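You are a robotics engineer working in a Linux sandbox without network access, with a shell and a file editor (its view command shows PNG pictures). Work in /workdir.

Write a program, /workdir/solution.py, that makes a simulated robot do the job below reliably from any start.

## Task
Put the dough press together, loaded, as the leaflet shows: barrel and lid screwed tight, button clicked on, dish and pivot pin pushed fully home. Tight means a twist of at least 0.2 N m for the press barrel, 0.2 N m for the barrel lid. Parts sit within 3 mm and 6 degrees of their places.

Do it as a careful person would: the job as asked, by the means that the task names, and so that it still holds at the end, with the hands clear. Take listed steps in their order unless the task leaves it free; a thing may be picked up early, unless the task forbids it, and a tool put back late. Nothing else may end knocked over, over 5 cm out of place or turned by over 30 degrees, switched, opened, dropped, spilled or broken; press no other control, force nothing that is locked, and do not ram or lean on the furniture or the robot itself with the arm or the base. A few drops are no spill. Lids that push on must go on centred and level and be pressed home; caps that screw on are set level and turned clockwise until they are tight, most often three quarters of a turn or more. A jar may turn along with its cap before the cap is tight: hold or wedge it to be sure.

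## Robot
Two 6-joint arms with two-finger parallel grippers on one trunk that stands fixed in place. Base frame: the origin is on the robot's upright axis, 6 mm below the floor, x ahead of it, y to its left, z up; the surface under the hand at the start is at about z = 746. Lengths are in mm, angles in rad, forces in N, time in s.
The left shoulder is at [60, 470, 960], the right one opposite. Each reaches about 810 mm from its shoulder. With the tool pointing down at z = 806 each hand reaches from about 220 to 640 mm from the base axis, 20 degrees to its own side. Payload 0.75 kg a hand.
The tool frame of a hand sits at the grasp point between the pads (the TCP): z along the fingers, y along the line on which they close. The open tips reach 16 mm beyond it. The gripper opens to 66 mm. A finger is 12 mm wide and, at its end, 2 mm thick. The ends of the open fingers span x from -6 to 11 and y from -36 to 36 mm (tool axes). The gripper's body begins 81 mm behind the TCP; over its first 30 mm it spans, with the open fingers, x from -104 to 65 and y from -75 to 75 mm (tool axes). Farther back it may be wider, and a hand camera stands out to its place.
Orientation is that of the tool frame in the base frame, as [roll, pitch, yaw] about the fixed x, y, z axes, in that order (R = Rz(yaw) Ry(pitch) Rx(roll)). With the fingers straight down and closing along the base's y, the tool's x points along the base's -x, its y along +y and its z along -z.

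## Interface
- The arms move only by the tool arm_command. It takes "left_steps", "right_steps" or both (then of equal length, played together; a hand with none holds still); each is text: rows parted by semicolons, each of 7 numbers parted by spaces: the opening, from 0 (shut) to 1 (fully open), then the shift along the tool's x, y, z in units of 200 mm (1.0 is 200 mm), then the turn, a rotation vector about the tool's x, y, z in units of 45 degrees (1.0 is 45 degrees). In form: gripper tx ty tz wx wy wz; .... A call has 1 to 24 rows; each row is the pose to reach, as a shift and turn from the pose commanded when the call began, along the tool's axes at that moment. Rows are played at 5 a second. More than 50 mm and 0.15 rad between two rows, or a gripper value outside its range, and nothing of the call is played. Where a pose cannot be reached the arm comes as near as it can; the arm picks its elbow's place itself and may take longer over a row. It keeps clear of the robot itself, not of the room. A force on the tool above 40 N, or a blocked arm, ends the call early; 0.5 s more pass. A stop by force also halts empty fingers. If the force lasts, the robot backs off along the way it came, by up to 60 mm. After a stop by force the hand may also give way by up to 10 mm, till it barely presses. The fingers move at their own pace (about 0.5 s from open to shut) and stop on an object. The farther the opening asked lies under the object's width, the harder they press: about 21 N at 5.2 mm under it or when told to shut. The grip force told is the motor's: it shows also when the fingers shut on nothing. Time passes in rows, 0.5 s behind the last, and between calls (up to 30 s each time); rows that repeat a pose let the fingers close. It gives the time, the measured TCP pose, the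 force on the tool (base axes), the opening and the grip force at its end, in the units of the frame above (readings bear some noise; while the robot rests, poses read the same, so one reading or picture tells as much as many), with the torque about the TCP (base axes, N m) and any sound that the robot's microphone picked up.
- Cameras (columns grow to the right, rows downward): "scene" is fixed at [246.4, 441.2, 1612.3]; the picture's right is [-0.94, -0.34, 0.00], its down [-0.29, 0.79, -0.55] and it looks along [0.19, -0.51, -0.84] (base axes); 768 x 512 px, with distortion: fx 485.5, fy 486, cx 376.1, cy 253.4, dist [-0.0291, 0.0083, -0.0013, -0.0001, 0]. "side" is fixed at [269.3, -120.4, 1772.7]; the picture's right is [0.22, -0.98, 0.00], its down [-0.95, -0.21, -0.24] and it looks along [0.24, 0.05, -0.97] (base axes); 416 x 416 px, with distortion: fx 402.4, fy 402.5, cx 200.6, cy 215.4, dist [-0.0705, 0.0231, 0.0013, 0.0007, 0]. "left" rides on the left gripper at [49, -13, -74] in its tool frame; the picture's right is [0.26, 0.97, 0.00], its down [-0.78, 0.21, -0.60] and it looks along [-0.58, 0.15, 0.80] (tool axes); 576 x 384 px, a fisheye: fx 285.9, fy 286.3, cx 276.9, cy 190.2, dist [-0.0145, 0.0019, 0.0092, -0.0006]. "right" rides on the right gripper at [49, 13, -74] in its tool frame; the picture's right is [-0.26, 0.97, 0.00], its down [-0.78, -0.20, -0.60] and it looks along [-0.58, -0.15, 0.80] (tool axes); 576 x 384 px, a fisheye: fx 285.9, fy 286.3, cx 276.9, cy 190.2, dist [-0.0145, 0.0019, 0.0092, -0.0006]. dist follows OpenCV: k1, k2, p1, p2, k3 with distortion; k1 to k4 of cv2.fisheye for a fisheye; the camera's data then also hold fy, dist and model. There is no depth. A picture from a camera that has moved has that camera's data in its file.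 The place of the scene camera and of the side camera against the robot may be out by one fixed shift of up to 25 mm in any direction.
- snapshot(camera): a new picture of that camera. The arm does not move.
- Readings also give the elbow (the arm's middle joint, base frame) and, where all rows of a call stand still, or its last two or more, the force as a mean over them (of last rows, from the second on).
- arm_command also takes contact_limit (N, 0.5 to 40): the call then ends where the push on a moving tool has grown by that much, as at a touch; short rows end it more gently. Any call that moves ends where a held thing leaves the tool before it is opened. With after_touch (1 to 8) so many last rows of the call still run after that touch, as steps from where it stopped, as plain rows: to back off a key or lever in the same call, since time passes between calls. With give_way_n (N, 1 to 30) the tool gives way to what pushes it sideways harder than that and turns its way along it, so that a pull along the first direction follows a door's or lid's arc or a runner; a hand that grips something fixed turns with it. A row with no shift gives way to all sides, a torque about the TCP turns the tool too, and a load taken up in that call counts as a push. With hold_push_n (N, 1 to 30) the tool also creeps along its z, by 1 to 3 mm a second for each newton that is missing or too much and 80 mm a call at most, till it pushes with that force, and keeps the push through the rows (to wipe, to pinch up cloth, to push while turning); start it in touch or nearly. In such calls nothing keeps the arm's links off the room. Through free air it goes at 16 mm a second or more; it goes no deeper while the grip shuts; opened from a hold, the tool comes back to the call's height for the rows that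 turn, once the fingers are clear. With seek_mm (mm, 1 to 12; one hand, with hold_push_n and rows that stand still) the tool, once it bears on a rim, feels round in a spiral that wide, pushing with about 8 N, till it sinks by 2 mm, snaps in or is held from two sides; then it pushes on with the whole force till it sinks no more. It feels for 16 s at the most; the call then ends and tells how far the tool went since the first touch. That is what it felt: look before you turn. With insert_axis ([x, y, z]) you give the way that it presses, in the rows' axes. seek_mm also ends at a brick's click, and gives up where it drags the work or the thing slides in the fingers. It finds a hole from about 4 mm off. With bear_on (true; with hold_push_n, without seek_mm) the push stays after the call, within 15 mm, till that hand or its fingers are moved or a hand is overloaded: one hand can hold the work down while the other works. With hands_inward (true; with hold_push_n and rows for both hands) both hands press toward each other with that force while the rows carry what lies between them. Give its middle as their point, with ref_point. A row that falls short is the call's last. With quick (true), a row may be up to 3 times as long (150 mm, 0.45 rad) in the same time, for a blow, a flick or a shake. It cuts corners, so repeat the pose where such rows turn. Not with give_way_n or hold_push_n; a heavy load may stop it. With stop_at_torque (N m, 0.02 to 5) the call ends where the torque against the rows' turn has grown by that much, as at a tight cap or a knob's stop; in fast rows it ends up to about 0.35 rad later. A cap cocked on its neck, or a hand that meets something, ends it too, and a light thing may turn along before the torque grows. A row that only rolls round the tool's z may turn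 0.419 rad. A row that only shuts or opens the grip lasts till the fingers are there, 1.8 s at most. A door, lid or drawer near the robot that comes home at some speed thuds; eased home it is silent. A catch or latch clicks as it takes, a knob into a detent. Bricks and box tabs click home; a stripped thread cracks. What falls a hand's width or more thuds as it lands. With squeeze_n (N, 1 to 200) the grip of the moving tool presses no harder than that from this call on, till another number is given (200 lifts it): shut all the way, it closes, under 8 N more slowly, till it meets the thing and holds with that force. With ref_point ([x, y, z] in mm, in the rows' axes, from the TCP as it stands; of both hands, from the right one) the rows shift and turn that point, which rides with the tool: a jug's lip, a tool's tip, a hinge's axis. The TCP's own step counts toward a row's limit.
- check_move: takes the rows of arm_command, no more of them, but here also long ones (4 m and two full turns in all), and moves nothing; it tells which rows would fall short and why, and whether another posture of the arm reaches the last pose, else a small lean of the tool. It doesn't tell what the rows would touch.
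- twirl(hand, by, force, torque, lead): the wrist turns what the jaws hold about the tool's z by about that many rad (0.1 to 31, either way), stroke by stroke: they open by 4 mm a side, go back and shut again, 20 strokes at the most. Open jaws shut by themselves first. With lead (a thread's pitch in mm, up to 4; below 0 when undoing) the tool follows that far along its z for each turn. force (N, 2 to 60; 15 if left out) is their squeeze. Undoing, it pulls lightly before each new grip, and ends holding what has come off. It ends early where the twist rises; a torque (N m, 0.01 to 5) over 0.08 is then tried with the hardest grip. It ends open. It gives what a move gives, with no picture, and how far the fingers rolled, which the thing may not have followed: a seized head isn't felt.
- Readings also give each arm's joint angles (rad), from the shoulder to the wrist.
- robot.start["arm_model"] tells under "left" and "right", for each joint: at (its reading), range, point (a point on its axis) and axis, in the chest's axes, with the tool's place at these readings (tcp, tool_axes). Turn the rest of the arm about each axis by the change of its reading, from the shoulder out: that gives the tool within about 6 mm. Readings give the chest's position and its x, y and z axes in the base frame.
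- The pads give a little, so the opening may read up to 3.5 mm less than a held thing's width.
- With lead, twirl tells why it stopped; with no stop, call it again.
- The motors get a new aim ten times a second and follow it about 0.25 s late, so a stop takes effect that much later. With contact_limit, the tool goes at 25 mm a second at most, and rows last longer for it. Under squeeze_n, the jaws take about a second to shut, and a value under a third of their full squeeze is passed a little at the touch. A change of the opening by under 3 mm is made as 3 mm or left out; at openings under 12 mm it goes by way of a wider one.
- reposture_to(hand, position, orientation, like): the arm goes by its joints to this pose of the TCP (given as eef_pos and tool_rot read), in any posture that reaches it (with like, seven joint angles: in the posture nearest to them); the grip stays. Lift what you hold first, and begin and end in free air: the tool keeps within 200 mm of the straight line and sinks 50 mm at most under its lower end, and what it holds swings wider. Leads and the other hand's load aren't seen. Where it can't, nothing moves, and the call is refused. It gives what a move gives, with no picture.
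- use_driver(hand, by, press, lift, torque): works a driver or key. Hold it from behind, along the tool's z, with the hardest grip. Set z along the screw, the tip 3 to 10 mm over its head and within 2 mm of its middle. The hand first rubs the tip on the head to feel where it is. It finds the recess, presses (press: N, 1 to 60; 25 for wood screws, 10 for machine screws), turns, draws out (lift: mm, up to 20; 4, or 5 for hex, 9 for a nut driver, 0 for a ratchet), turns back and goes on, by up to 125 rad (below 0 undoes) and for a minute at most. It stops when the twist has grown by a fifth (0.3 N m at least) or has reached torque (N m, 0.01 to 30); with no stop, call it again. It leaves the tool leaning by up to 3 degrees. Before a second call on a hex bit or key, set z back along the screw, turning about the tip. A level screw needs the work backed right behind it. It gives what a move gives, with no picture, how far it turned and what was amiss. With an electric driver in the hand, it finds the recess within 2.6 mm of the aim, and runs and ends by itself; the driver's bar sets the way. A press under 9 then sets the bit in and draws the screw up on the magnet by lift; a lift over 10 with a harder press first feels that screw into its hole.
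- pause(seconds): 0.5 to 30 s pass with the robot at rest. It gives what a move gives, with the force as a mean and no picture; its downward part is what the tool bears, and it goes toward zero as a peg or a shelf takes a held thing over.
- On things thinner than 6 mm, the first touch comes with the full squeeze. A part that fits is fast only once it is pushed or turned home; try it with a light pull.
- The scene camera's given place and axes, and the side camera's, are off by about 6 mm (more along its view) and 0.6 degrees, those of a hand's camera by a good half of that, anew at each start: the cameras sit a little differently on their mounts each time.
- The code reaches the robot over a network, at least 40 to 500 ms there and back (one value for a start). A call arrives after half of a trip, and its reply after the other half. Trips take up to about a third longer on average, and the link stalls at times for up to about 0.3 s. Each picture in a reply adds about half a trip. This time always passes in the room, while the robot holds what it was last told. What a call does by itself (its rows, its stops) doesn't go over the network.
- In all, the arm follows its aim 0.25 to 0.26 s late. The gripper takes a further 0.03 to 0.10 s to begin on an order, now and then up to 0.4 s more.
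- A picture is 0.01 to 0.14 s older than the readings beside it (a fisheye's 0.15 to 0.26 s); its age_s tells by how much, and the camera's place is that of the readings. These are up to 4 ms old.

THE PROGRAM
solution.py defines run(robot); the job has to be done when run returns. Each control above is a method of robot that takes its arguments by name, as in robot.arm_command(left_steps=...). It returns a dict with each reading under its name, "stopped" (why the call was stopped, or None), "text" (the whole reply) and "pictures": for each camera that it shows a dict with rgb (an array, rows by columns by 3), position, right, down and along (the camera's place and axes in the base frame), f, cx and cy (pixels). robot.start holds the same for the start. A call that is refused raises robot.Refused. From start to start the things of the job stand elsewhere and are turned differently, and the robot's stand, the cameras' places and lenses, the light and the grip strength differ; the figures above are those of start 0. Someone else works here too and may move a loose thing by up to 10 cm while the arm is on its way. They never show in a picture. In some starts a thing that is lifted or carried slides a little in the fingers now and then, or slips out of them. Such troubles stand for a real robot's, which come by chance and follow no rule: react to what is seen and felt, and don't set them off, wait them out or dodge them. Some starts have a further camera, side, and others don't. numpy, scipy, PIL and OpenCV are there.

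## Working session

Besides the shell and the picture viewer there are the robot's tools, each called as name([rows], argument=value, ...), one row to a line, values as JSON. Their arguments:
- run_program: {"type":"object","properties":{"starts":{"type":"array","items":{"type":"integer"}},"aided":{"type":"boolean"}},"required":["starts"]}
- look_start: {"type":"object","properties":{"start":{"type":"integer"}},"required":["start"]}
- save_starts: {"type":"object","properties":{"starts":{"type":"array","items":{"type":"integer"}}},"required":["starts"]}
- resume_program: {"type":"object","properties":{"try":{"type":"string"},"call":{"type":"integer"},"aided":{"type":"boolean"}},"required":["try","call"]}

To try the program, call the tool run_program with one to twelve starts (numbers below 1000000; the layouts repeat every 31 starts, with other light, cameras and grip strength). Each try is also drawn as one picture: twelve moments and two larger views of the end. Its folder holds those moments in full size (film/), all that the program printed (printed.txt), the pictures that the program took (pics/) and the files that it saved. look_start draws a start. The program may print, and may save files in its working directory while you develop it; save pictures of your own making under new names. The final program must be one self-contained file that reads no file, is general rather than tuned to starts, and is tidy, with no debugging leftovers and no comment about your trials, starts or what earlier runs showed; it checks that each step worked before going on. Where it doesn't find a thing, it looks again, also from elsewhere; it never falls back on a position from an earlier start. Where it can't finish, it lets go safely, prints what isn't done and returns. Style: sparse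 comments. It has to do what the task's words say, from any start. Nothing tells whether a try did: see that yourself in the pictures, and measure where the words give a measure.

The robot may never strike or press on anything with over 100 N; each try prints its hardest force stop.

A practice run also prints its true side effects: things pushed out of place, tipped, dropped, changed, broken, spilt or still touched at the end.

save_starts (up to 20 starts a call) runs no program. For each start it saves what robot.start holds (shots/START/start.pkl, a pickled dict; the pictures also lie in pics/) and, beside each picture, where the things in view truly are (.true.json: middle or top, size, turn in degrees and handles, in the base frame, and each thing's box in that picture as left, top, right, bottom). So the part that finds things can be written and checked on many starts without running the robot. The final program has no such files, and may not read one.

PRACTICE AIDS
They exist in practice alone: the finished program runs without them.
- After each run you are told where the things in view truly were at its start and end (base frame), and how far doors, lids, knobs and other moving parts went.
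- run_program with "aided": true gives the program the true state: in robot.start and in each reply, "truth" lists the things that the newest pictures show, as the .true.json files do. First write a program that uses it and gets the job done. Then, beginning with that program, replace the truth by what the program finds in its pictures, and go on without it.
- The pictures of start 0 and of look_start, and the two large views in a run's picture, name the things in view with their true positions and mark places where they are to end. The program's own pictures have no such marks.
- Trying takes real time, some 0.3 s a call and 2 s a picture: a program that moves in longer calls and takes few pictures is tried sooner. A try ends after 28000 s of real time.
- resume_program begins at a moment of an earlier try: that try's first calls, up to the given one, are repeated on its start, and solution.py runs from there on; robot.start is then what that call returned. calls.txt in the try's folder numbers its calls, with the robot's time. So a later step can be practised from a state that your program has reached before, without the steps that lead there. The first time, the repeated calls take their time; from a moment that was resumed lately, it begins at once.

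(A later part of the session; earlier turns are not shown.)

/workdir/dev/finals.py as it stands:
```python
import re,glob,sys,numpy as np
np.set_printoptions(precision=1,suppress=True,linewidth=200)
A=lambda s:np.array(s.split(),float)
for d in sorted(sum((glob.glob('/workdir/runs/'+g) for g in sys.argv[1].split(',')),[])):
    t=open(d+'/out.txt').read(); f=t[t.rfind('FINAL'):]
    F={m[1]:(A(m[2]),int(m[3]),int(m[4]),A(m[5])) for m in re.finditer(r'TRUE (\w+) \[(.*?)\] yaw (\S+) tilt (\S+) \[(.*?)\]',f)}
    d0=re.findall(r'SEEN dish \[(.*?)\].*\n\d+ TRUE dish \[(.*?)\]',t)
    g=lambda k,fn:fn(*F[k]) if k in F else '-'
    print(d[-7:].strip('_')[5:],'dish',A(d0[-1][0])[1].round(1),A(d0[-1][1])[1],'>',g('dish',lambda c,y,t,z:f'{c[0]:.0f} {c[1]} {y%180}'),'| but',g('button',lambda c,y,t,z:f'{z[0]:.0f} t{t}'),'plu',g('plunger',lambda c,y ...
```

run_program(starts=[94,95,96,97,98,99,100,101,102,103,104,105], aided=true)

```text
start 94: the program ran to its end; ended at 1160 s after 560 calls; force stops 0; side effects: none; picture: runs/061_start94/film.png
truly, at the start (base frame, mm): dough press stand middle [454.0, 145.0, 837.0], turned -36.0 degrees; catch dish middle [336.0, 417.0, 743.0], turned 70.0 degrees; noodle die middle [281.0, 46.0, 741.0], turned 34.0 degrees; dough roll middle [475.0, 403.0, 759.0], turned -81.0 degrees; plunger middle [328.0, -47.0, 763.0], turned -103.0 degrees; press lever middle [507.0, -109.0, 745.0], turned -78.0 degrees; pivot pin middle [433.0, -94.0, 748.0], turned -84.0 degrees; press barrel middle [238.0, 292.0, 763.0], turned -14.0 degrees; barrel lid middle [265.0, -144.0, 744.0], turned -89.0 degrees; thrust button middle [606.0, -121.0, 742.0], turned 138.0 degrees; pin cradle middle [431.0, -95.0, 742.0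], turned -83.0 degrees; dough saucer middle [475.0, 403.0, 741.0], turned -81.0 degrees; leaflet middle [726.0, 107.0, 867.0], turned -83.0 degrees; blue tiffin tin middle [542.0, -358.0, 755.0], turned 6.0 degrees; pink tray middle [355.0, -474.0, 749.0], turned -84.0 degrees
truly, at the end (base frame, mm): dough press stand middle [435.0, 111.0, 837.0], turned -26.0 degrees; catch dish middle [408.0, 105.0, 758.0], turned 154.0 degrees; noodle die middle [417.0, 125.0, 806.0], turned -86.0 degrees; dough roll middle [419.0, 124.0, 833.0], turned -105.0 degrees; plunger middle [417.0, 125.0, 881.0], turned -87.0 degrees; press lever middle [403.0, 132.0, 926.0], turned -26.0 degrees; pivot pin middle [479.0, 89.0, 927.0], turned -27.0 degrees; press barrel middle [417.0, 125.0, 834.0], turned -162.0 degrees; barrel lid middle [417.0, 125.0, 876.0], turned 50.0 degrees; thrust button middle [417.0, 125.0, 910.0], turned 127.0 degrees; pink tray middle [355.0, -474.0, 749.0], turned -84.0 degrees; dough saucer middle [475.0, 403.0, 741.0], turned -81.0 degrees; folded teal t-shirt middle [338.0, 621.0, 764.0]; folded grey t-shirt middle [334.0, 614.0, 744.0]; blue tiffin tin middle [542.0, -358.0, 755.0], turned 6.0 degrees; tiffin lid middle [559.0, -518.0, 748.0], turned -84.0 degrees

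start 95: the program ran to its end; ended at 1154 s after 632 calls; force stops 0; side effects: none; picture: runs/061_start95/film.png
truly, at the start (base frame, mm): dough press stand middle [506.0, 50.0, 850.0], turned -79.0 degrees; catch dish middle [509.0, 222.0, 756.0], turned -85.0 degrees; noodle die middle [361.0, 18.0, 755.0], turned -51.0 degrees; dough roll middle [627.0, 330.0, 772.0], turned -107.0 degrees; plunger middle [425.0, -94.0, 776.0], turned -1.0 degrees; press lever middle [646.0, -95.0, 759.0], turned -97.0 degrees; pivot pin middle [559.0, -219.0, 761.0], turned -120.0 degrees; press barrel middle [668.0, 106.0, 776.0], turned 60.0 degrees; barrel lid middle [357.0, -194.0, 757.0], turned 122.0 degrees; thrust button middle [361.0, 188.0, 756.0], turned 142.0 degrees; pin cradle middle [556.0, -219.0, 755.0], turned -119.0 degrees; pink tray middle [423.0, -498.0, 762.0], turned -93.0 degrees; blue tiffin tin middle [625.0, -413.0, 768.0], turned -3.0 degrees; tiffin lid middle [617.0, -572.0, 761.0], turned -93.0 degrees; dough saucer middle [627.0, 330.0, 754.0], turned -107.0 degrees
truly, at the end (base frame, mm): dough press stand middle [418.0, 26.0, 850.0], turned -57.0 degrees; catch dish middle [391.0, 37.0, 771.0], turned -57.0 degrees; noodle die middle [409.0, 47.0, 820.0], turned -126.0 degrees; dough roll middle [408.0, 49.0, 847.0], turned -152.0 degrees; plunger middle [410.0, 47.0, 895.0], turned 46.0 degrees; press lever middle [402.0, 60.0, 941.0], turned -57.0 degrees; pivot pin middle [444.0, -16.0, 941.0], turned -57.0 degrees; press barrel middle [410.0, 47.0, 848.0], turned 52.0 degrees; barrel lid middle [410.0, 47.0, 889.0], turned -70.0 degrees; thrust button middle [410.0, 47.0, 925.0], turned 161.0 degrees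; pink tray middle [423.0, -498.0, 762.0], turned -93.0 degrees; folded teal t-shirt middle [575.0, 586.0, 777.0]; folded grey t-shirt middle [569.0, 581.0, 757.0]; blue tiffin tin middle [625.0, -413.0, 768.0], turned -3.0 degrees; tiffin lid middle [617.0, -572.0, 761.0], turned -93.0 degrees; dough saucer middle [627.0, 330.0, 754.0], turned -107.0 degrees

start 96: the program ran to its end; ended at 1279 s after 630 calls; force stops 0; side effects: none; picture: runs/061_start96/film.png
truly, at the start (base frame, mm): dough press stand middle [478.0, 78.0, 851.0], turned -113.0 degrees; catch dish middle [317.0, 337.0, 757.0], turned -101.0 degrees; noodle die middle [448.0, 322.0, 756.0], turned 70.0 degrees; dough roll middle [470.0, 469.0, 773.0], turned -81.0 degrees; plunger middle [329.0, 77.0, 777.0], turned -89.0 degrees; press lever middle [635.0, -22.0, 760.0], turned -84.0 degrees; pivot pin middle [533.0, -102.0, 762.0], turned -75.0 degrees; press barrel middle [576.0, 358.0, 777.0], turned 70.0 degrees; barrel lid middle [411.0, -94.0, 758.0], turned 22.0 degrees; thrust button middle [340.0, -27.0, 757.0], turned 124.0 degrees; pin cradle middle [531.0, -103.0, 756.0], turned -74.0 degrees; pink tray middle [458.0, -397.0, 763.0], turned -83.0 degrees; blue tiffin tin middle [643.0, -280.0, 769.0], turned 7.0 degrees
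truly, at the end (base frame, mm): dough press stand middle [398.0, 58.0, 851.0], turned -93.0 degrees; catch dish middle [383.0, 80.0, 772.0], turned -93.0 degrees; noodle die middle [405.0, 80.0, 821.0], turned 177.0 degrees; dough roll middle [404.0, 80.0, 848.0], turned -149.0 degrees; plunger middle [404.0, 80.0, 896.0], turned -79.0 degrees; press lever middle [406.0, 96.0, 941.0], turned -93.0 degrees; pivot pin middle [396.0, 9.0, 941.0], turned -94.0 degrees; press barrel middle [405.0, 80.0, 849.0], turned 50.0 degrees; barrel lid middle [405.0, 80.0, 890.0], turned -75.0 degrees; thrust button middle [404.0, 80.0, 925.0], turned 167.0 degrees; dough saucer middle [470.0, 469.0, 755.0], turned -81.0 degrees; pink tray middle [458.0, -397.0, 763.0], turned -83.0 degrees; folded teal t-shirt middle [431.0, 698.0, 778.0]; folded grey t-shirt middle [427.0, 691.0, 758.0]; tiffin lid middle [662.0, -438.0, 762.0], turned -83.0 degrees; blue tiffin tin middle [643.0, -280.0, 769.0], turned 7.0 degrees

start 97: the program ran to its end; ended at 1397 s after 717 calls; force stops 0; side effects: none; picture: runs/061_start97/film.png
truly, at the start (base frame, mm): dough press stand middle [474.0, 119.0, 835.0], turned -156.0 degrees; catch dish middle [423.0, 331.0, 740.0], turned 158.0 degrees; noodle die middle [318.0, 210.0, 739.0], turned 140.0 degrees; dough roll middle [557.0, 281.0, 757.0], turned -96.0 degrees; plunger middle [332.0, -106.0, 760.0], turned 17.0 degrees; press lever middle [610.0, -126.0, 743.0], turned -89.0 degrees; pivot pin middle [327.0, -196.0, 746.0], turned -101.0 degrees; press barrel middle [648.0, 35.0, 761.0], turned -93.0 degrees; barrel lid middle [464.0, -76.0, 741.0], turned 65.0 degrees; thrust button middle [377.0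, -46.0, 740.0], turned 82.0 degrees; pin cradle middle [324.0, -197.0, 740.0], turned -100.0 degrees; dough saucer middle [557.0, 281.0, 738.0], turned -96.0 degrees
truly, at the end (base frame, mm): dough press stand middle [392.0, 8.0, 835.0], turned -94.0 degrees; catch dish middle [377.0, 30.0, 755.0], turned 86.0 degrees; noodle die middle [399.0, 30.0, 804.0], turned -93.0 degrees; dough roll middle [399.0, 31.0, 831.0], turned -129.0 degrees; plunger middle [399.0, 30.0, 879.0], turned 55.0 degrees; press lever middle [400.0, 45.0, 924.0], turned -94.0 degrees; pivot pin middle [389.0, -42.0, 925.0], turned -93.0 degrees; press barrel middle [398.0, 30.0, 832.0], turned 44.0 degrees; barrel lid middle [398.0, 30.0, 874.0], turned 11.0 degrees; thrust button middle [399.0, 30.0, 907.0], turned -7.0 degrees; pink tray middle [339.0, -550.0, 747.0], turned -96.0 degrees; blue tiffin tin middle [547.0, -478.0, 753.0], turned -6.0 degrees; folded teal t-shirt middle [560.0, 522.0, 761.0]; folded grey t-shirt middle [554.0, 517.0, 741.0]; dough saucer middle [557.0, 281.0, 738.0], turned -96.0 degrees; tiffin lid middle [529.0, -637.0, 746.0], turned -96.0 degrees

start 98: the program ran to its end; ended at 1239 s after 658 calls; force stops 0; side effects: none; picture: runs/061_start98/film.png
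truly, at the start (base frame, mm): dough press stand middle [428.0, 53.0, 847.0], turned 84.0 degrees; catch dish middle [521.0, 240.0, 752.0], turned 94.0 degrees; noodle die middle [342.0, 374.0, 751.0], turned -101.0 degrees; dough roll middle [462.0, 365.0, 769.0], turned -96.0 degrees; plunger middle [297.0, 159.0, 772.0], turned -87.0 degrees; press lever middle [552.0, -161.0, 755.0], turned -99.0 degrees; pivot pin middle [456.0, -167.0, 758.0], turned -126.0 degrees; press barrel middle [378.0, 245.0, 772.0], turned -93.0 degrees; barrel lid middle [273.0, -168.0, 753.0], turned 11.0 degrees; thrust button middle [275.0, 43.0, 752.0], turned 93.0 degrees; pin cradle middle [454.0, -166.0, 752.0], turned -125.0 degrees; dough saucer middle [462.0, 365.0, 750.0], turned -96.0 degrees; blue tiffin tin middle [514.0, -404.0, 765.0], turned -5.0 degrees; pink tray middle [308.0, -481.0, 759.0], turned -95.0 degrees; leaflet middle [744.0, 47.0, 876.0], turned -98.0 degrees
truly, at the end (base frame, mm): dough press stand middle [433.0, 72.0, 847.0], turned -42.0 degrees; catch dish middle [406.0, 75.0, 767.0], turned 138.0 degrees; noodle die middle [420.0, 91.0, 816.0], turned 165.0 degrees; dough roll middle [420.0, 91.0, 843.0], turned -151.0 degrees; plunger middle [420.0, 91.0, 891.0], turned -83.0 degrees; press lever middle [409.0, 102.0, 936.0], turned -42.0 degrees; pivot pin middle [470.0, 38.0, 937.0], turned -43.0 degrees; press barrel middle [420.0, 91.0, 844.0], turned -172.0 degrees; barrel lid middle [420.0, 91.0, 886.0], turned 47.0 degrees; thrust button middle [420.0, 91.0, 919.0], turned 109.0 degrees; pink tray middle [308.0, -481.0, 759.0], turned -95.0 degrees; dough saucer middle [462.0, 365.0, 750.0], turned -96.0 degrees; blue tiffin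 tin middle [514.0, -404.0, 765.0], turned -5.0 degrees; tiffin lid middle [500.0, -564.0, 758.0], turned -95.0 degrees; folded teal t-shirt middle [502.0, 596.0, 773.0]; folded grey t-shirt middle [496.0, 590.0, 753.0]

start 99: the program ran to its end; ended at 1427 s after 733 calls; force stops 0; side effects: none; picture: runs/061_start99/film.png
truly, at the start (base frame, mm): dough press stand middle [546.0, 27.0, 844.0], turned -85.0 degrees; catch dish middle [291.0, 255.0, 749.0], turned 170.0 degrees; noodle die middle [402.0, 37.0, 748.0], turned -41.0 degrees; dough roll middle [423.0, 233.0, 766.0], turned -104.0 degrees; plunger middle [291.0, -33.0, 769.0], turned -118.0 degrees; press lever middle [516.0, -252.0, 752.0], turned -76.0 degrees; pivot pin middle [314.0, -253.0, 755.0], turned -89.0 degrees; press barrel middle [270.0, 64.0, 769.0], turned 158.0 degrees; barrel lid middle [398.0, -176.0, 750.0], turned -109.0 degrees; thrust button middle [289.0, -144.0, 749.0], turned 148.0 degrees; dough saucer middle [423.0, 233.0, 747.0], turned -104.0 degrees; pin cradle middle [312.0, -254.0, 749.0], turned -88.0 degrees; blue tiffin tin middle [499.0, -521.0, 762.0], turned -3.0 degrees; pink tray middle [295.0, -605.0, 756.0], turned -93.0 degrees; folded teal t-shirt middle [459.0, 478.0, 770.0]; folded grey t-shirt middle [453.0, 472.0, 750.0]
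truly, at the end (base frame, mm): dough press stand middle [415.0, 28.0, 844.0], turned -43.0 degrees; catch dish middle [388.0, 31.0, 764.0], turned -43.0 degrees; noodle die middle [402.0, 47.0, 813.0], turned -151.0 degrees; dough roll middle [402.0, 48.0, 839.0], turned -136.0 degrees; plunger middle [403.0, 48.0, 887.0], turned -70.0 degrees; press lever middle [391.0, 58.0, 934.0], turned -43.0 degrees; pivot pin middle [451.0, -6.0, 934.0], turned -44.0 degrees; press barrel middle [402.0, 47.0, 841.0], turned -144.0 degrees; barrel lid middle [402.0, 47.0, 883.0], turned 42.0 degrees; thrust button middle [403.0, 47.0, 917.0], turned 163.0 degrees; folded teal t-shirt middle [459.0, 478.0, 770.0]; folded grey t-shirt middle [453.0, 472.0, 750.0]; blue tiffin tin middle [499.0, -521.0, 762.0], turned -3.0 degrees; pink tray middle [295.0, -605.0, 756.0], turned -93.0 degrees; pin cradle middle [311.0, -255.0, 749.0], turned -88.0 degrees; dough saucer middle [423.0, 233.0, 747.0], turned -104.0 degrees

start 100: the program ran to its end; ended at 1126 s after 577 calls; force stops 0; side effects: none; picture: runs/061_start100/film.png
truly, at the start (base frame, mm): dough press stand middle [534.0, 44.0, 840.0], turned -85.0 degrees; catch dish middle [593.0, 223.0, 745.0], turned 78.0 degrees; noodle die middle [433.0, 396.0, 744.0], turned 160.0 degrees; dough roll middle [538.0, 339.0, 762.0], turned -104.0 degrees; plunger middle [392.0, -204.0, 765.0], turned 142.0 degrees; press lever middle [665.0, -58.0, 748.0], turned -100.0 degrees; pivot pin middle [499.0, -113.0, 751.0], turned -122.0 degrees; press barrel middle [385.0, 115.0, 765.0], turned -130.0 degrees; barrel lid middle [376.0, -79.0, 746.0], turned -21.0 degrees; thrust button middle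 [667.0, 115.0, 745.0], turned -60.0 degrees; pin cradle middle [496.0, -112.0, 745.0], turned -121.0 degrees; dough saucer middle [538.0, 339.0, 743.0], turned -104.0 degrees
truly, at the end (base frame, mm): dough press stand middle [433.0, 20.0, 840.0], turned -60.0 degrees; catch dish middle [408.0, 31.0, 760.0], turned 120.0 degrees; noodle die middle [426.0, 41.0, 809.0], turned -15.0 degrees; dough roll middle [425.0, 42.0, 836.0], turned -142.0 degrees; plunger middle [426.0, 42.0, 885.0], turned 70.0 degrees; press lever middle [419.0, 55.0, 931.0], turned -60.0 degrees; pivot pin middle [458.0, -24.0, 930.0], turned -60.0 degrees; press barrel middle [426.0, 42.0, 837.0], turned 49.0 degrees; barrel lid middle [426.0, 42.0, 879.0], turned -7.0 degrees; thrust button middle [427.0, 41.0, 915.0], turned -45.0 degrees; pink tray middle [427.0, -505.0, 752.0], turned -92.0 degrees; dough saucer middle [538.0, 339.0, 743.0], turned -104.0 degrees; folded teal t-shirt middle [564.0, 581.0, 766.0]; folded grey t-shirt middle [558.0, 575.0, 746.0]; blue tiffin tin middle [629.0, -417.0, 758.0], turned -2.0 degrees; tiffin lid middle [623.0, -577.0, 751.0], turned -92.0 degrees

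start 101: the program ran to its end; ended at 1135 s after 619 calls; force stops 0; side effects: none; picture: runs/061_start101/film.png
truly, at the start (base frame, mm): dough press stand middle [545.0, 44.0, 849.0], turned 153.0 degrees; catch dish middle [327.0, 313.0, 754.0], turned 1.0 degrees; noodle die middle [421.0, 278.0, 753.0], turned -79.0 degrees; dough roll middle [529.0, 256.0, 771.0], turned -91.0 degrees; plunger middle [340.0, -2.0, 774.0], turned 77.0 degrees; press lever middle [535.0, -233.0, 757.0], turned -93.0 degrees; pivot pin middle [465.0, -274.0, 760.0], turned -97.0 degrees; press barrel middle [358.0, 126.0, 775.0], turned 34.0 degrees; barrel lid middle [379.0, -239.0, 755.0], turned 7.0 degrees; thrust button middle [421.0, -116.0, 754.0], turned 70.0 degrees; pin cradle middle [463.0, -275.0, 754.0], turned -95.0 degrees; dough saucer middle [529.0, 256.0, 752.0], turned -91.0 degrees
truly, at the end (base frame, mm): dough press stand middle [418.0, 11.0, 849.0], turned -45.0 degrees; catch dish middle [388.0, 16.0, 769.0], turned 135.0 degrees; noodle die middle [405.0, 31.0, 818.0], turned 136.0 degrees; dough roll middle [406.0, 33.0, 845.0], turned -109.0 degrees; plunger middle [405.0, 31.0, 893.0], turned 87.0 degrees; press lever middle [394.0, 43.0, 938.0], turned -45.0 degrees; pivot pin middle [452.0, -23.0, 939.0], turned -46.0 degrees; press barrel middle [405.0, 31.0, 846.0], turned 76.0 degrees; barrel lid middle [405.0, 31.0, 888.0], turned 147.0 degrees; thrust button middle [405.0, 32.0, 922.0], turned 84.0 degrees; pink tray middle [358.0, -576.0, 761.0], turned -96.0 degrees; folded teal t-shirt middle [564.0, 500.0, 775.0]; folded grey t-shirt middle [558.0, 494.0, 755.0]; blue tiffin tin middle [564.0,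 -501.0, 767.0], turned -6.0 degrees; pin cradle middle [463.0, -273.0, 754.0], turned -96.0 degrees; dough saucer middle [529.0, 256.0, 752.0], turned -91.0 degrees

start 102: the program ran to its end; ended at 1306 s after 658 calls; force stops 0; side effects: none; picture: runs/061_start102/film.png
truly, at the start (base frame, mm): dough press stand middle [381.0, 23.0, 851.0], turned 172.0 degrees; catch dish middle [408.0, 331.0, 757.0], turned -169.0 degrees; noodle die middle [598.0, 170.0, 755.0], turned 66.0 degrees; dough roll middle [591.0, 318.0, 773.0], turned -84.0 degrees; plunger middle [355.0, 188.0, 777.0], turned -16.0 degrees; press lever middle [595.0, -128.0, 759.0], turned -120.0 degrees; pivot pin middle [478.0, -203.0, 762.0], turned -111.0 degrees; press barrel middle [633.0, 44.0, 777.0], turned 106.0 degrees; barrel lid middle [328.0, -187.0, 758.0], turned -174.0 degrees; thrust button middle [439.0, 185.0, 756.0], turned -92.0 degrees; dough saucer middle [591.0, 318.0, 755.0], turned -84.0 degrees; pin cradle middle [475.0, -204.0, 756.0], turned -110.0 degrees
truly, at the end (base frame, mm): dough press stand middle [373.0, -50.0, 851.0], turned -93.0 degrees; catch dish middle [357.0, -29.0, 772.0], turned -93.0 degrees; noodle die middle [379.0, -28.0, 820.0], turned 57.0 degrees; dough roll middle [379.0, -29.0, 847.0], turned -121.0 degrees; plunger middle [380.0, -28.0, 896.0], turned -82.0 degrees; press lever middle [381.0, -13.0, 941.0], turned -93.0 degrees; pivot pin middle [370.0, -99.0, 941.0], turned -93.0 degrees; press barrel middle [379.0, -28.0, 848.0], turned 80.0 degrees; barrel lid middle [379.0, -28.0, 890.0], turned 99.0 degrees; thrust button middle [380.0, -28.0, 924.0], turned -157.0 degrees; pink tray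 middle [409.0, -512.0, 763.0], turned -89.0 degrees; folded teal t-shirt middle [483.0, 580.0, 778.0]; folded grey t-shirt middle [478.0, 574.0, 758.0]; blue tiffin tin middle [604.0, -413.0, 769.0], turned 1.0 degrees; pin cradle middle [476.0, -203.0, 756.0], turned -111.0 degrees; dough saucer middle [591.0, 318.0, 755.0], turned -84.0 degrees

start 103: the program ran to its end; ended at 1376 s after 631 calls; force stops 0; side effects: none; picture: runs/061_start103/film.png
truly, at the start (base frame, mm): dough press stand middle [464.0, 6.0, 851.0], turned -93.0 degrees; catch dish middle [316.0, 68.0, 757.0], turned -69.0 degrees; noodle die middle [386.0, 222.0, 756.0], turned -91.0 degrees; dough roll middle [584.0, 285.0, 773.0], turned -94.0 degrees; plunger middle [325.0, -126.0, 777.0], turned 132.0 degrees; press lever middle [581.0, -217.0, 760.0], turned -72.0 degrees; pivot pin middle [359.0, -238.0, 762.0], turned -62.0 degrees; press barrel middle [507.0, 166.0, 777.0], turned -61.0 degrees; barrel lid middle [473.0, -182.0, 758.0], turned -94.0 degrees; thrust button middle [587.0, 164.0, 757.0], turned -128.0 degrees; pin cradle middle [357.0, -241.0, 756.0], turned -61.0 degrees; dough saucer middle [584.0, 285.0, 755.0], turned -94.0 degrees; leaflet middle [762.0, 77.0, 881.0], turned -94.0 degrees
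truly, at the end (base frame, mm): dough press stand middle [397.0, 22.0, 851.0], turned -68.0 degrees; catch dish middle [372.0, 38.0, 772.0], turned -68.0 degrees; noodle die middle [393.0, 44.0, 821.0], turned 127.0 degrees; dough roll middle [394.0, 46.0, 848.0], turned -133.0 degrees; plunger middle [393.0, 45.0, 896.0], turned 169.0 degrees; press lever middle [388.0, 59.0, 943.0], turned -69.0 degrees; pivot pin middle [414.0, -24.0, 943.0], turned -71.0 degrees; press barrel middle [393.0, 45.0, 849.0], turned 38.0 degrees; barrel lid middle [393.0, 45.0, 891.0], turned 154.0 degrees; thrust button middle [393.0, 44.0, 926.0], turned -167.0 degrees; folded teal t-shirt middle [499.0, 523.0, 778.0]; pink tray middle [339.0, -560.0, 763.0], turned -93.0 degrees; folded grey t-shirt middle [493.0, 517.0, 758.0]; blue tiffin tin middle [542.0, -476.0, 769.0], turned -3.0 degrees; pin cradle middle [356.0, -240.0, 756.0], turned -61.0 degrees; tiffin lid middle [533.0, -636.0, 762.0], turned -93.0 degrees

start 104: the program ran to its end; ended at 1102 s after 554 calls; force stops 0; side effects: none; picture: runs/061_start104/film.png
truly, at the start (base frame, mm): dough press stand middle [460.0, -56.0, 839.0], turned -92.0 degrees; catch dish middle [303.0, 89.0, 745.0], turned 145.0 degrees; noodle die middle [313.0, -71.0, 744.0], turned 74.0 degrees; dough roll middle [455.0, 232.0, 761.0], turned -100.0 degrees; plunger middle [453.0, 95.0, 765.0], turned -19.0 degrees; press lever middle [602.0, -183.0, 748.0], turned -96.0 degrees; pivot pin middle [423.0, -282.0, 750.0], turned -123.0 degrees; press barrel middle [576.0, 101.0, 765.0], turned 127.0 degrees; barrel lid middle [606.0, -357.0, 746.0], turned -80.0 degrees; thrust button middle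 [271.0, -285.0, 745.0], turned -155.0 degrees; dough saucer middle [455.0, 232.0, 743.0], turned -100.0 degrees; pin cradle middle [420.0, -282.0, 744.0], turned -122.0 degrees; leaflet middle [762.0, 47.0, 869.0], turned -94.0 degrees
truly, at the end (base frame, mm): dough press stand middle [401.0, -29.0, 839.0], turned -68.0 degrees; catch dish middle [377.0, -13.0, 760.0], turned -68.0 degrees; noodle die middle [398.0, -6.0, 809.0], turned -174.0 degrees; dough roll middle [398.0, -7.0, 835.0], turned -141.0 degrees; plunger middle [398.0, -6.0, 883.0], turned -30.0 degrees; press lever middle [392.0, 9.0, 928.0], turned -68.0 degrees; pivot pin middle [420.0, -74.0, 930.0], turned -68.0 degrees; press barrel middle [398.0, -6.0, 837.0], turned 54.0 degrees; barrel lid middle [398.0, -6.0, 879.0], turned -90.0 degrees; thrust button middle [398.0, -6.0, 912.0], turned 136.0 degrees; folded teal t-shirt middle [446.0, 491.0, 766.0]; folded grey t-shirt middle [441.0, 484.0, 746.0]; pin cradle middle [420.0, -281.0, 744.0], turned -122.0 degrees; pink tray middle [388.0, -603.0, 751.0], turned -88.0 degrees; blue tiffin tin middle [582.0, -500.0, 757.0], turned 2.0 degrees; dough saucer middle [455.0, 232.0, 743.0], turned -100.0 degrees

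start 105: the program ran to its end; ended at 1161 s after 569 calls; force stops 0; side effects: none; picture: runs/061_start105/film.png
truly, at the start (base frame, mm): dough press stand middle [387.0, 135.0, 837.0], turned -178.0 degrees; catch dish middle [261.0, 389.0, 743.0], turned -77.0 degrees; noodle die middle [262.0, 137.0, 742.0], turned -176.0 degrees; dough roll middle [449.0, 292.0, 759.0], turned -70.0 degrees; plunger middle [236.0, 20.0, 763.0], turned 158.0 degrees; press lever middle [513.0, -140.0, 746.0], turned -88.0 degrees; pivot pin middle [394.0, -117.0, 748.0], turned -112.0 degrees; press barrel middle [306.0, 280.0, 763.0], turned -174.0 degrees; barrel lid middle [418.0, -13.0, 744.0], turned 161.0 degrees; thrust button middle [205.0, -91.0, 743.0], turned 168.0 degrees; pin cradle middle [391.0, -118.0, 742.0], turned -111.0 degrees; dough saucer middle [449.0, 292.0, 741.0], turned -70.0 degrees; leaflet middle [675.0, 181.0, 867.0], turned -102.0 degrees
truly, at the end (base frame, mm): dough press stand middle [416.0, 25.0, 837.0], turned -109.0 degrees; catch dish middle [407.0, 51.0, 758.0], turned 71.0 degrees; noodle die middle [428.0, 44.0, 807.0], turned -124.0 degrees; dough roll middle [430.0, 45.0, 833.0], turned -65.0 degrees; plunger middle [428.0, 44.0, 881.0], turned -100.0 degrees; press lever middle [433.0, 58.0, 926.0], turned -109.0 degrees; pivot pin middle [399.0, -22.0, 928.0], turned -110.0 degrees; press barrel middle [428.0, 44.0, 835.0], turned 55.0 degrees; barrel lid middle [428.0, 44.0, 877.0], turned -136.0 degrees; thrust button middle [428.0, 45.0, 910.0], turned 57.0 degrees; pink tray middle [320.0, -511.0, 749.0], turned -88.0 degrees; folded teal t-shirt middle [374.0, 583.0, 764.0]; folded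 grey t-shirt middle [369.0, 576.0, 744.0]; blue tiffin tin middle [514.0, -408.0, 755.0], turned 2.0 degrees; dough saucer middle [449.0, 292.0, 741.0], turned -70.0 degrees; tiffin lid middle [520.0, -568.0, 748.0], turned -88.0 degrees
```

```bash
cd /workdir; python3 dev/finals.py '061*'; for r in runs/061*; do echo $r; grep -a -E "TROUBLE|DEPTH|SEEN pin" $r/out.txt | cut -c1-200; done
```

```text
00 dish -0.0 -21.2 > 0 -21.2 0 | but 169 t0 plu 119 lev -15 194 y0 t0 pin -5.3 y0
01 dish -1.0 -22.7 > -2 -22.7 0 | but 167 t0 plu 118 lev -17 192 y0 t1 pin -5.0 y-1
02 dish -0.7 -22.1 > 2 -22.1 0 | but 168 t0 plu 119 lev -15 193 y0 t1 pin -5.4 y0
03 dish -0.2 -22.2 > -2 -22.2 0 | but 170 t0 plu 120 lev -15 195 y-1 t0 pin -6.5 y-3
04 dish -0.5 -21.3 > -1 -21.3 0 | but 168 t0 plu 119 lev -16 192 y0 t1 pin -4.2 y0
05 dish -0.4 -22.0 > 1 -22.0 0 | but 168 t0 plu 119 lev -14 192 y0 t1 pin -5.8 y-1
94 dish -0.4 -22.2 > 1 -22.2 0 | but 168 t0 plu 118 lev -16 192 y0 t1 pin -5.5 y-1
95 dish -0.4 -21.7 > -1 -21.7 0 | but 170 t0 plu 119 lev -15 194 y0 t0 pin -6.1 y0
96 dish -0.6 -21.1 > 1 -21.1 0 | but 168 t0 plu 119 lev -16 193 y0 t1 pin -4.4 y-1
97 dish -0.6 -21.5 > 2 -21.5 0 | but 167 t0 plu 118 lev -15 192 y0 t1 pin -4.5 y1
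98 dish -1.2 -20.8 > 0 -20.8 0 | but 167 t0 plu 118 lev -15 192 y0 t1 pin -5.5 y-1
99 dish -0.5 -21.2 > 1 -21.2 0 | but 168 t0 plu 118 lev -16 193 y0 t0 pin -5.3 y-1
runs/061_start100
566 DEPTH 0.37
571 SEEN pin [0.34 0.13 0.02] [-0.94  0.    1.  ] 0.95
runs/061_start101
596 DEPTH 2.89
601 SEEN pin [-0.17 -2.04  0.04] [-0.51  0.   -1.32] 0.90
613 SEEN pin [-0.76  0.1  -0.09] [-0.39  0.   -0.14] 0.89
runs/061_start102
469 TROUBLE Stopped('the right arm stopped: stopped in row 7 (right hand): the held thing left the tool; the commanded pose is now the measured one') lay_lever_in>fetch_lever>fetch>pick>glide>follow>s
571 DEPTH 18.93
571 TROUBLE Trouble('the stand gave way to the pin') push_pin_home
646 DEPTH 0.08
651 SEEN pin [-0.11  0.12 -0.11] [-0.58 -0.   -0.74] 0.94
runs/061_start103
462 TROUBLE Trouble('the button is not where it was') click_button_on>lower>fetch>pick>take_hold
608 DEPTH 1.59
613 SEEN pin [ 0.14 -1.07  0.03] [-1.22 -0.   -0.68] 0.93
625 SEEN pin [-0.2   0.02 -0.05] [ 0.07  0.   -1.27] 0.94
runs/061_start104
543 DEPTH 0.32
548 SEEN pin [-0.01  0.03 -0.15] [-0.66 -0.   -0.31] 0.98
runs/061_start105
557 DEPTH 0.51
562 SEEN pin [ 0.19  0.01 -0.36] [0.57 0.   0.28] 0.95
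runs/061_start94
133 TROUBLE Trouble('the die is not where it was') seat_die>lower>fetch>pick>take_hold
547 DEPTH 0.87
553 SEEN pin [-0.39 -0.06  0.01] [ 0.15 -0.   -1.45] 0.74
runs/061_start95
114 TROUBLE Trouble('the dish is not where it was') slide_dish_in>fetch>pick>take_hold
621 DEPTH 0.43
626 SEEN pin [ 0.15 -0.33  0.03] [-0.56  0.    1.31] 0.94
runs/061_start96
306 TROUBLE Stopped('the left arm stopped: stopped in row 8 (left hand): the held thing left the tool; the commanded pose is now the measured one') load_dough>lower>line_up>travel>follow>send
606 DEPTH 1.38
612 SEEN pin [ 0.36 -1.3  -0.  ] [-0.49  0.   -0.76] 0.91
624 SEEN pin [0.3  0.07 0.01] [-1.08 -0.   -0.43] 0.93
runs/061_start97
99 TROUBLE Trouble('the stand is not where it was put') place_stand>make_stroke
210 TROUBLE Stopped('the left arm stopped: stopped in row 6 (left hand): the held thing left the tool; the commanded pose is now the measured one') slide_dish_in>fetch>pick>glide>follow>send
705 DEPTH 0.46
710 SEEN pin [ 0.09  0.04 -0.08] [-0.61  0.    0.  ] 0.92
runs/061_start98
647 DEPTH 0.12
652 SEEN pin [-0.31 -0.5  -0.08] [-0.55  0.   -0.02] 0.96
runs/061_start99
103 TROUBLE Stopped('the right arm stopped: stopped in row 6 (right hand): the held thing left the tool; the commanded pose is now the measured one') place_stand>set_aside>pick>glide>follow>send
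175 TROUBLE Trouble('the dish is not where it was') slide_dish_in>fetch>pick>take_hold
211 TROUBLE Blocked('the dish is out of reach') slide_dish_in>fetch>draw_nearer
249 TROUBLE Blocked('the dish is out of reach') slide_dish_in>fetch>draw_nearer
722 DEPTH 0.53
727 SEEN pin [-0.4  -0.52 -0.15] [ 0.06 -0.    0.72] 0.96
```

```bash
cd /workdir && grep -a -v -E "glide|grip|feed" runs/061_start99/out.txt | awk '$1>=95 && $1<=310' | cut -c1-190 | grep -a -v -E "FIT|fit" | head -120
```

```text
95   calibration 0.65 [-1.34 -0.23  0.39  3.33 -2.65 -1.44 -0.01  0.03  0.4   0.34  0.1  -0.06 -0.35 -0.11  0.1  -0.01] [404.13  45.73 740.08 -75.33]
95 PLAN 0.04 1
95 ASIDE plunger right -> [250.     0.   740.08] cost 0.01
96 travel left [380.   440.   970.08] q [-0.09 -0.18  2.09 -0.01  1.08 -0.1 ] vias 0 miss [ 1.39 -1.01  3.58] w 65.90 
97 travel right [295.52 -27.78 832.03] q [1.08 0.65 1.37 0.   1.12 0.1 ] vias 1 miss [ 0.21 -0.2  -0.86] w 65.90 
103 STOP stopped in row 6 (right hand): the held thing left the tool; the commanded pose is now the measured one
107 travel right [ 380.   -440.    970.08] q [ 0.11 -0.19  2.1  -0.02  1.05  0.18] vias 0 miss [1.13 1.54 0.95] w 0.00 
109 travel left [262.97  55.18 921.69] q [-1.35  0.26  1.87  0.83  0.88 -1.62] vias 0 miss [ 1.4   2.48 -1.43] w 65.90 
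110   calibration 1.56 [-1.35 -0.47  0.44  3.35 -2.69 -1.48  0.02  0.03  0.44  0.34  0.06 -0.   -0.37 -0.1   0.09 -0.01] [404.13  46.   740.03 -75.14]
111 travel left [392.8  187.49 921.69] q [-0.43  0.18  1.99 -0.93  0.82  1.66] vias 0 miss [-0.25 -1.1   2.33] w 65.90 
112   calibration 0.68 [-1.38 -0.29  0.4   3.38 -2.67 -1.53  0.    0.03  0.37  0.28  0.11 -0.04 -0.51 -0.09  0.07 -0.01] [404.06  45.7  740.18 -75.16]
113 travel left [380.   440.   970.18] q [-0.09 -0.18  2.09 -0.01  1.08 -0.1 ] vias 0 miss [ 1.83 -0.12  3.77] w 65.90 
114 travel right [ 406.66 -133.49  921.08] q [ 0.55  0.29  1.82  0.85  0.8  -1.47] vias 0 miss [ 0.1  -0.39 -1.17] w 65.90 
115   calibration 4.56 [-0.32  0.91 -0.87 -0.24  0.84 -6.71  0.   -0.09 -0.08 -0.25  0.02 -0.02 -0.18 -0.05 -0.27 -0.04] [404.56  45.48 739.79 -74.81]
116 travel right [264.62 -12.1  921.08] q [ 1.38  0.35  1.73 -0.82  0.85  1.6 ] vias 0 miss [0.48 0.16 1.09] w 65.90 
117   calibration 2.25 [-0.32  1.02 -0.78 -0.22  0.9  -6.7  -0.02 -0.1  -0.02 -0.15  0.15  0.08 -0.3   0.04 -0.27 -0.04] [404.23  45.38 739.84 -74.79]
118 travel right [406.3  -72.14 965.39] q [ 0.86  0.39  1.37 -0.01  1.06  0.12] vias 0 miss [ 0.82 -0.39 -1.7 ] w 65.90 
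120 travel right [ 237.54  -35.75 1003.53] q [1.19 0.38 1.23 0.   1.53 0.11] vias 0 miss [ 2.57  0.61 -0.03] w 65.90 
122 travel right [ 229.74 -153.5  1009.65] q [1.06 0.05 1.68 0.05 1.48 0.56] vias 0 miss [0.62 0.19 2.  ] w 65.90 
124 travel right [ 412.69 -161.59  989.6 ] q [ 0.74  0.29  1.42 -0.05  1.3   0.47] vias 0 miss [ 0.18 -1.37 -0.05] w 65.90 
126 travel right [ 411.59 -295.63  989.6 ] q [ 0.49  0.05  1.76 -0.06  1.21  0.53] vias 0 miss [-1.13  0.74  1.85] w 65.90 
128 travel right [ 230.04 -295.22 1009.65] q [ 0.76 -0.33  2.09  0.06  1.45  0.72] vias 0 miss [1.56 1.45 0.72] w 65.90 
130 travel right [ 380.   -440.    969.84] q [ 0.11 -0.19  2.1  -0.02  1.05  0.18] vias 0 miss [ 0.79 -0.94 -0.48] w 65.90 
131 travel left [403.97  67.01 965.55] q [-0.86  0.41  1.35 -0.02  1.09 -0.04] vias 0 miss [-1.32  1.4  -0.52] w 65.90 
133 travel left [ 233.69   31.68 1003.03] q [-1.18  0.4   1.2  -0.04  1.56 -0.04] vias 0 miss [-1.09 -0.21 -2.64] w 65.90 
135 travel left [ 228.73  148.   1008.96] q [-1.05  0.08  1.65 -0.08  1.51 -0.49] vias 0 miss [-0.74 -0.2   0.64] w 65.90 
137 travel left [412.9  155.97 989.39] q [-0.74  0.31  1.39  0.02  1.33 -0.39] vias 0 miss [-1.45 -0.72 -1.26] w 65.90 
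139 travel left [413.46 290.33 989.39] q [-0.49  0.07  1.73  0.03  1.24 -0.45] vias 0 miss [-0.17  0.35  1.54] w 65.90 
141 travel left [ 231.59  289.85 1008.96] q [-0.75 -0.3   2.06 -0.09  1.48 -0.65] vias 0 miss [ 0.8  -0.53  0.49] w 65.90 
142 LOCATE barrel [266.15 104.29] merit 0.59 score 0.89 others []
142 LOCATE lid [ 401.45 -176.27] merit 0.66 score 0.96 others []
142 LOCATE dough [425.22 233.32] merit 0.68 score 0.96 others []
142 LOCATE lever [ 518.14 -252.  ] merit 0.58 score 0.79 others []
142 LOCATE cradle [ 315.38 -253.46] merit 0.57 score 0.89 others []
142 LOCATE dish [291.91 255.57] merit 0.55 score 0.71 others []
142 LOCATE die [355.85 166.31] merit 0.37 score 0.71 others []
142 LOCATE plunger [295.99 -31.15] merit 0.58 score 0.87 others []
142 LOCATE button [ 290.43 -142.73] merit 0.67 score 0.98 others []
142 LOCATE pin [ 315.9  -253.19] merit 0.51 score 0.86 others []
142 PLAN 0.05 1
142 ASIDE plunger right -> [250.     0.   739.84] cost 0.01
143 travel left [380.   440.   969.84] q [-0.09 -0.18  2.09 -0.01  1.08 -0.09] vias 0 miss [-0.86  0.24  0.03] w 65.90 
144 travel right [297.72 -28.15 831.62] q [1.08 0.65 1.37 0.   1.12 0.1 ] vias 1 miss [ 0.07 -0.2   0.82] w 65.90 
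151   held plunger score 0.75 0.48 n 82 moved [-1.33 -0.1  -1.5 ] [ 0.19 -0.4   0.  ]
152 travel right [250.54   2.28 830.33] q [ 1.19  0.69  1.31  0.    1.15 -0.06] vias 0 miss [ 0.67 -0.89 -0.01] w 10.80 
158 travel right [ 380.   -440.    969.84] q [ 0.11 -0.19  2.1  -0.02  1.05  0.18] vias 0 miss [-0.99 -1.37 -0.41] w 29.80 
159 travel left [263.16  54.93 921.46] q [-1.35  0.26  1.87  0.83  0.87 -1.61] vias 0 miss [ 1.56 -0.6  -0.28] w 65.90 
160   calibration 0.23 [-1.38 -0.18  0.37  3.38 -2.65 -1.64  0.    0.    0.43  0.25  0.08 -0.19 -0.28 -0.15  0.05 -0.01] [404.18  45.35 739.85 -74.81]
161 travel left [392.99 187.24 921.46] q [-0.43  0.18  1.99 -0.93  0.82  1.66] vias 0 miss [1.52 0.08 0.16] w 65.90 
162   calibration 0.42 [-1.38 -0.15  0.35  3.38 -2.66 -1.65 -0.    0.01  0.34  0.23  0.11 -0.22 -0.31 -0.15  0.05 -0.01] [404.17  45.26 739.87 -74.85]
163 travel left [ 388.44  146.46 1023.16] q [-0.75  0.18  1.49 -0.07  1.24  1.19] vias 0 miss [-1.19  0.55 -0.19] w 65.90 
164   calibration 1.77 [-1.34 -0.11  0.38  3.35 -2.65 -1.58 -0.    0.01  0.47  0.46  0.23 -0.18 -0.35 -0.09 -0.01 -0.01] [404.17  45.48 739.62 -74.85]
165 travel left [380.   440.   969.62] q [-0.09 -0.18  2.09 -0.01  1.08 -0.1 ] vias 0 miss [-1.05  0.63  0.29] w 65.90 
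166 travel right [ 406.76 -133.65  920.52] q [ 0.55  0.29  1.82  0.85  0.8  -1.48] vias 0 miss [ 0.46 -0.52 -0.31] w 65.70 
167   calibration 2.05 [-0.3   1.1  -0.79 -0.22  0.87 -6.65 -0.03 -0.08 -0.1  -0.2   0.22  0.16 -0.04  0.06 -0.27 -0.04] [404.26  45.42 739.59 -74.77]
168 travel right [264.77 -12.21 920.52] q [ 1.37  0.35  1.73 -0.82  0.85  1.6 ] vias 0 miss [1.36 0.66 1.05] w 65.70 
169   calibration 1.51 [-0.29  1.29 -0.84 -0.22  0.92 -6.66 -0.04 -0.09 -0.1  -0.16  0.26  0.2  -0.2   0.11 -0.28 -0.04] [404.3   45.46 739.5  -74.74]
170 travel right [ 318.27    4.43 1032.11] q [ 1.09  0.46  1.03 -0.03  1.39  1.26] vias 0 miss [ 0.68 -0.65 -0.19] w 65.70 
171   calibration 2.48 [-0.32  1.31 -0.9  -0.27  0.86 -6.66 -0.04 -0.06  0.12 -0.08  0.19  0.21 -0.29  0.1  -0.44 -0.04] [404.27  45.29 739.37 -74.73]
172 CHECKPOINT place_stand 357.60 cpu 46.84
172 ===== the dish
172 FETCH dish left tilt -0.00 cost 0.98 seat 0.45 0.04
173 travel right [ 380.   -440.    969.37] q [ 0.11 -0.19  2.1  -0.02  1.05  0.18] vias 0 miss [ 0.83  0.22 -0.11] w 65.70 
174 travel left [298.18 291.43 810.54] q [-0.63  0.18  2.29 -0.03  0.7   1.12] vias 0 miss [ 0.52 -1.31  0.58] w 65.90 
175 TROUBLE Trouble('the dish is not where it was') slide_dish_in>fetch>pick>take_hold
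178 travel left [263.22  54.85 920.98] q [-1.35  0.26  1.87  0.83  0.87 -1.61] vias 0 miss [-0.5   0.24  0.43] w 65.90 
179   calibration 0.40 [-1.35 -0.05  0.35  3.34 -2.65 -1.65 -0.    0.    0.54  0.5   0.19 -0.28 -0.19 -0.13 -0.01 -0.01] [404.24  45.29 739.36 -74.74]
180 travel left [393.05 187.16 920.98] q [-0.43  0.18  1.99 -0.93  0.82  1.66] vias 0 miss [ 0.11  0.35 -0.4 ] w 65.90 
181   calibration 1.11 [-1.35 -0.01  0.33  3.34 -2.65 -1.66 -0.01  0.    0.43  0.47  0.23 -0.25 -0.14 -0.13 -0.01 -0.01] [404.3   45.29 739.38 -74.75]
182 travel left [380.   440.   969.38] q [-0.09 -0.18  2.09 -0.01  1.08 -0.09] vias 0 miss [-0.15 -0.12  0.65] w 65.90 
183 travel right [ 406.85 -133.81  920.29] q [ 0.55  0.29  1.82  0.85  0.8  -1.47] vias 0 miss [ 0.23 -0.32  0.2 ] w 65.70 
184   calibration 1.43 [-0.33  1.31 -0.9  -0.27  0.84 -6.64 -0.04 -0.05  0.05 -0.13  0.24  0.28 -0.23  0.11 -0.43 -0.04] [404.3   45.25 739.37 -74.72]
185 travel right [264.91 -12.32 920.29] q [ 1.37  0.35  1.73 -0.82  0.85  1.6 ] vias 0 miss [-0.36  0.03  1.44] w 65.70 
186   calibration 2.62 [-0.34  1.26 -0.83 -0.29  0.87 -6.6  -0.04 -0.07  0.12 -0.04  0.22  0.3  -0.23  0.12 -0.45 -0.04] [404.31  45.14 739.33 -74.7 ]
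187 travel right [ 443.52 -134.3   964.88] q [ 0.73  0.33  1.47 -0.01  1.03  0.12] vias 0 miss [ 0.93 -0.19  0.3 ] w 65.70 
189 travel right [ 277.92 -106.75 1003.02] q [1.03 0.22 1.47 0.   1.45 0.11] vias 0 miss [ 0.88 -0.68  0.8 ] w 65.70 
191 travel right [ 278.48 -225.32 1009.13] q [ 0.82 -0.04  1.8   0.04  1.47  0.46] vias 0 miss [0.53 0.42 1.4 ] w 65.70 
193 travel right [ 461.18 -230.45  989.09] q [ 0.56  0.29  1.43 -0.04  1.29  0.37] vias 0 miss [1.18 0.94 1.15] w 65.70 
195 travel right [ 462.01 -372.52  989.09] q [ 0.25  0.11  1.68 -0.03  1.21  0.3 ] vias 0 miss [0.49 0.41 0.92] w 65.70 
197 travel right [ 280.85 -372.27 1009.13] q [ 0.39 -0.33  2.08  0.04  1.46  0.41] vias 0 miss [ 0.82 -0.25  1.33] w 65.70 
199 travel right [ 380.   -440.    969.33] q [ 0.11 -0.19  2.1  -0.02  1.05  0.18] vias 0 miss [ 0.31 -1.12  0.81] w 65.70 
200 travel left [441.91 128.91 965.04] q [-0.72  0.35  1.44 -0.02  1.06 -0.04] vias 0 miss [ 1.26 -0.04 -2.22] w 65.90 
202 travel left [ 274.74  102.13 1002.51] q [-1.03  0.24  1.45 -0.03  1.48 -0.04] vias 0 miss [-0.06  0.75 -1.43] w 65.90 
204 travel left [ 278.21  219.74 1008.44] q [-0.82 -0.02  1.77 -0.07  1.5  -0.39] vias 0 miss [ 0.4   0.62 -0.81] w 65.90 
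206 travel left [461.92 224.87 988.88] q [-0.55  0.31  1.4   0.01  1.32 -0.3 ] vias 0 miss [-0.8   0.16  0.03] w 65.90 
208 travel left [464.02 367.27 988.88] q [-0.25  0.13  1.66  0.    1.25 -0.23] vias 0 miss [ 0.95 -0.9  -0.38] w 65.90 
210 travel left [ 282.66  366.99 1008.44] q [-0.39 -0.3   2.06 -0.07  1.49 -0.34] vias 0 miss [ 0.68 -1.99  0.71] w 65.90 
211 LOCATE barrel [265.8 103.8] merit 0.61 score 0.91 others []
211 LOCATE lid [ 401.45 -176.27] merit 0.60 score 0.91 others []
211 LOCATE dough [423.4  233.04] merit 0.62 score 0.91 others []
211 LOCATE lever [ 518.29 -252.03] merit 0.59 score 0.84 others []
211 LOCATE cradle [ 316.2  -254.41] merit 0.55 score 0.85 others []
211 LOCATE dish [241.17 242.06] merit 0.70 score 0.88 others [0.28 0.19]
211 LOCATE die [355.   165.63] merit 0.42 score 0.72 others []
211 LOCATE plunger [250.8   -1.19] merit 0.55 score 0.82 others []
211 LOCATE button [ 291.32 -143.39] merit 0.62 score 0.96 others []
211 LOCATE pin [ 316.34 -254.08] merit 0.46 score 0.83 others []
211 TROUBLE Blocked('the dish is out of reach') slide_dish_in>fetch>draw_nearer
214 travel left [263.27  54.72 920.94] q [-1.35  0.26  1.87  0.83  0.87 -1.61] vias 0 miss [-1.25 -0.99 -0.82] w 65.90 
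215   calibration 0.05 [-1.36  0.03  0.32  3.34 -2.65 -1.69 -0.01 -0.    0.43  0.48  0.2  -0.31 -0.09 -0.15 -0.01 -0.01] [404.31  45.15 739.33 -74.7 ]
216 travel left [393.11 187.02 920.94] q [-0.43  0.18  1.99 -0.93  0.82  1.66] vias 0 miss [2.2  0.34 0.01] w 65.90 
217   calibration 1.10 [-1.36  0.07  0.32  3.35 -2.66 -1.71 -0.02 -0.    0.36  0.44  0.23 -0.32 -0.1  -0.15 -0.01 -0.01] [404.31  45.12 739.36 -74.71]
218 travel left [380.   440.   969.36] q [-0.09 -0.18  2.09 -0.01  1.08 -0.09] vias 0 miss [-1.15  0.73  0.73] w 65.90 
219 travel right [ 406.84 -133.97  920.26] q [ 0.55  0.29  1.82  0.85  0.8  -1.48] vias 0 miss [-0.58 -0.39 -0.2 ] w 65.70 
220   calibration 1.43 [-0.35  1.22 -0.82 -0.29  0.85 -6.59 -0.04 -0.06  0.04 -0.08  0.26  0.36 -0.19  0.13 -0.44 -0.04] [404.32  45.07 739.33 -74.68]
221 travel right [264.91 -12.45 920.26] q [ 1.37  0.35  1.73 -0.82  0.84  1.6 ] vias 0 miss [-0.36  0.44 -0.78] w 65.70 
222   calibration 1.36 [-0.35  1.3  -0.82 -0.28  0.87 -6.61 -0.04 -0.07  0.03 -0.1   0.28  0.36 -0.24  0.14 -0.44 -0.04] [404.33  45.11 739.29 -74.66]
223 travel right [ 377.65 -160.65  964.84] q [ 0.78  0.12  1.77 -0.01  0.93  0.13] vias 0 miss [0.46 2.13 0.41] w 65.70 
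225 travel right [ 214.18 -132.92 1002.98] q [1.14 0.05 1.7  0.   1.39 0.12] vias 0 miss [ 0.71 -0.28 -0.75] w 65.70 
227 travel right [ 208.89 -248.91 1009.09] q [ 0.95 -0.25  2.01  0.05  1.45  0.53] vias 0 miss [-0.28  0.17 -0.28] w 65.70 
229 travel right [ 391.34 -252.11  989.05] q [ 0.61  0.06  1.75 -0.04  1.2   0.41] vias 0 miss [-1.22 -1.5  -1.03] w 65.70 
231 travel right [ 392.06 -392.16  989.05] q [ 0.25 -0.12  1.96 -0.03  1.17  0.3 ] vias 0 miss [-0.68 -0.43  0.41] w 65.70 
233 travel right [ 210.85 -392.27 1009.09] q [ 0.43 -0.58  2.27  0.04  1.52  0.45] vias 0 miss [-0.43  0.15 -0.2 ] w 65.70 
235 travel right [ 380.   -440.    969.29] q [ 0.11 -0.19  2.1  -0.02  1.05  0.18] vias 0 miss [-0.59  0.74  0.12] w 65.70 
236 travel left [375.79 155.34 965.  ] q [-0.78  0.14  1.75 -0.01  0.96 -0.06] vias 0 miss [ 0.17 -0.72  0.48] w 65.90 
238 travel left [ 210.54  128.66 1002.47] q [-1.14  0.06  1.68 -0.04  1.42 -0.05] vias 0 miss [ 2.28 -0.44  1.14] w 65.90 
240 travel left [ 208.3   243.36 1008.4 ] q [-0.95 -0.22  1.99 -0.08  1.48 -0.46] vias 0 miss [-1.34  0.22 -0.1 ] w 65.90 
242 travel left [392.   246.52 988.83] q [-0.6   0.08  1.72  0.01  1.24 -0.34] vias 0 miss [-0.23 -0.41 -1.11] w 65.90 
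244 travel left [394.09 386.92 988.83] q [-0.25 -0.11  1.94  0.    1.2  -0.23] vias 0 miss [ 0.05 -1.24  0.04] w 65.90 
246 travel left [ 212.66  386.99 1008.4 ] q [-0.44 -0.56  2.25 -0.07  1.55 -0.39] vias 0 miss [-0.27  0.6   0.31] w 65.90 
```

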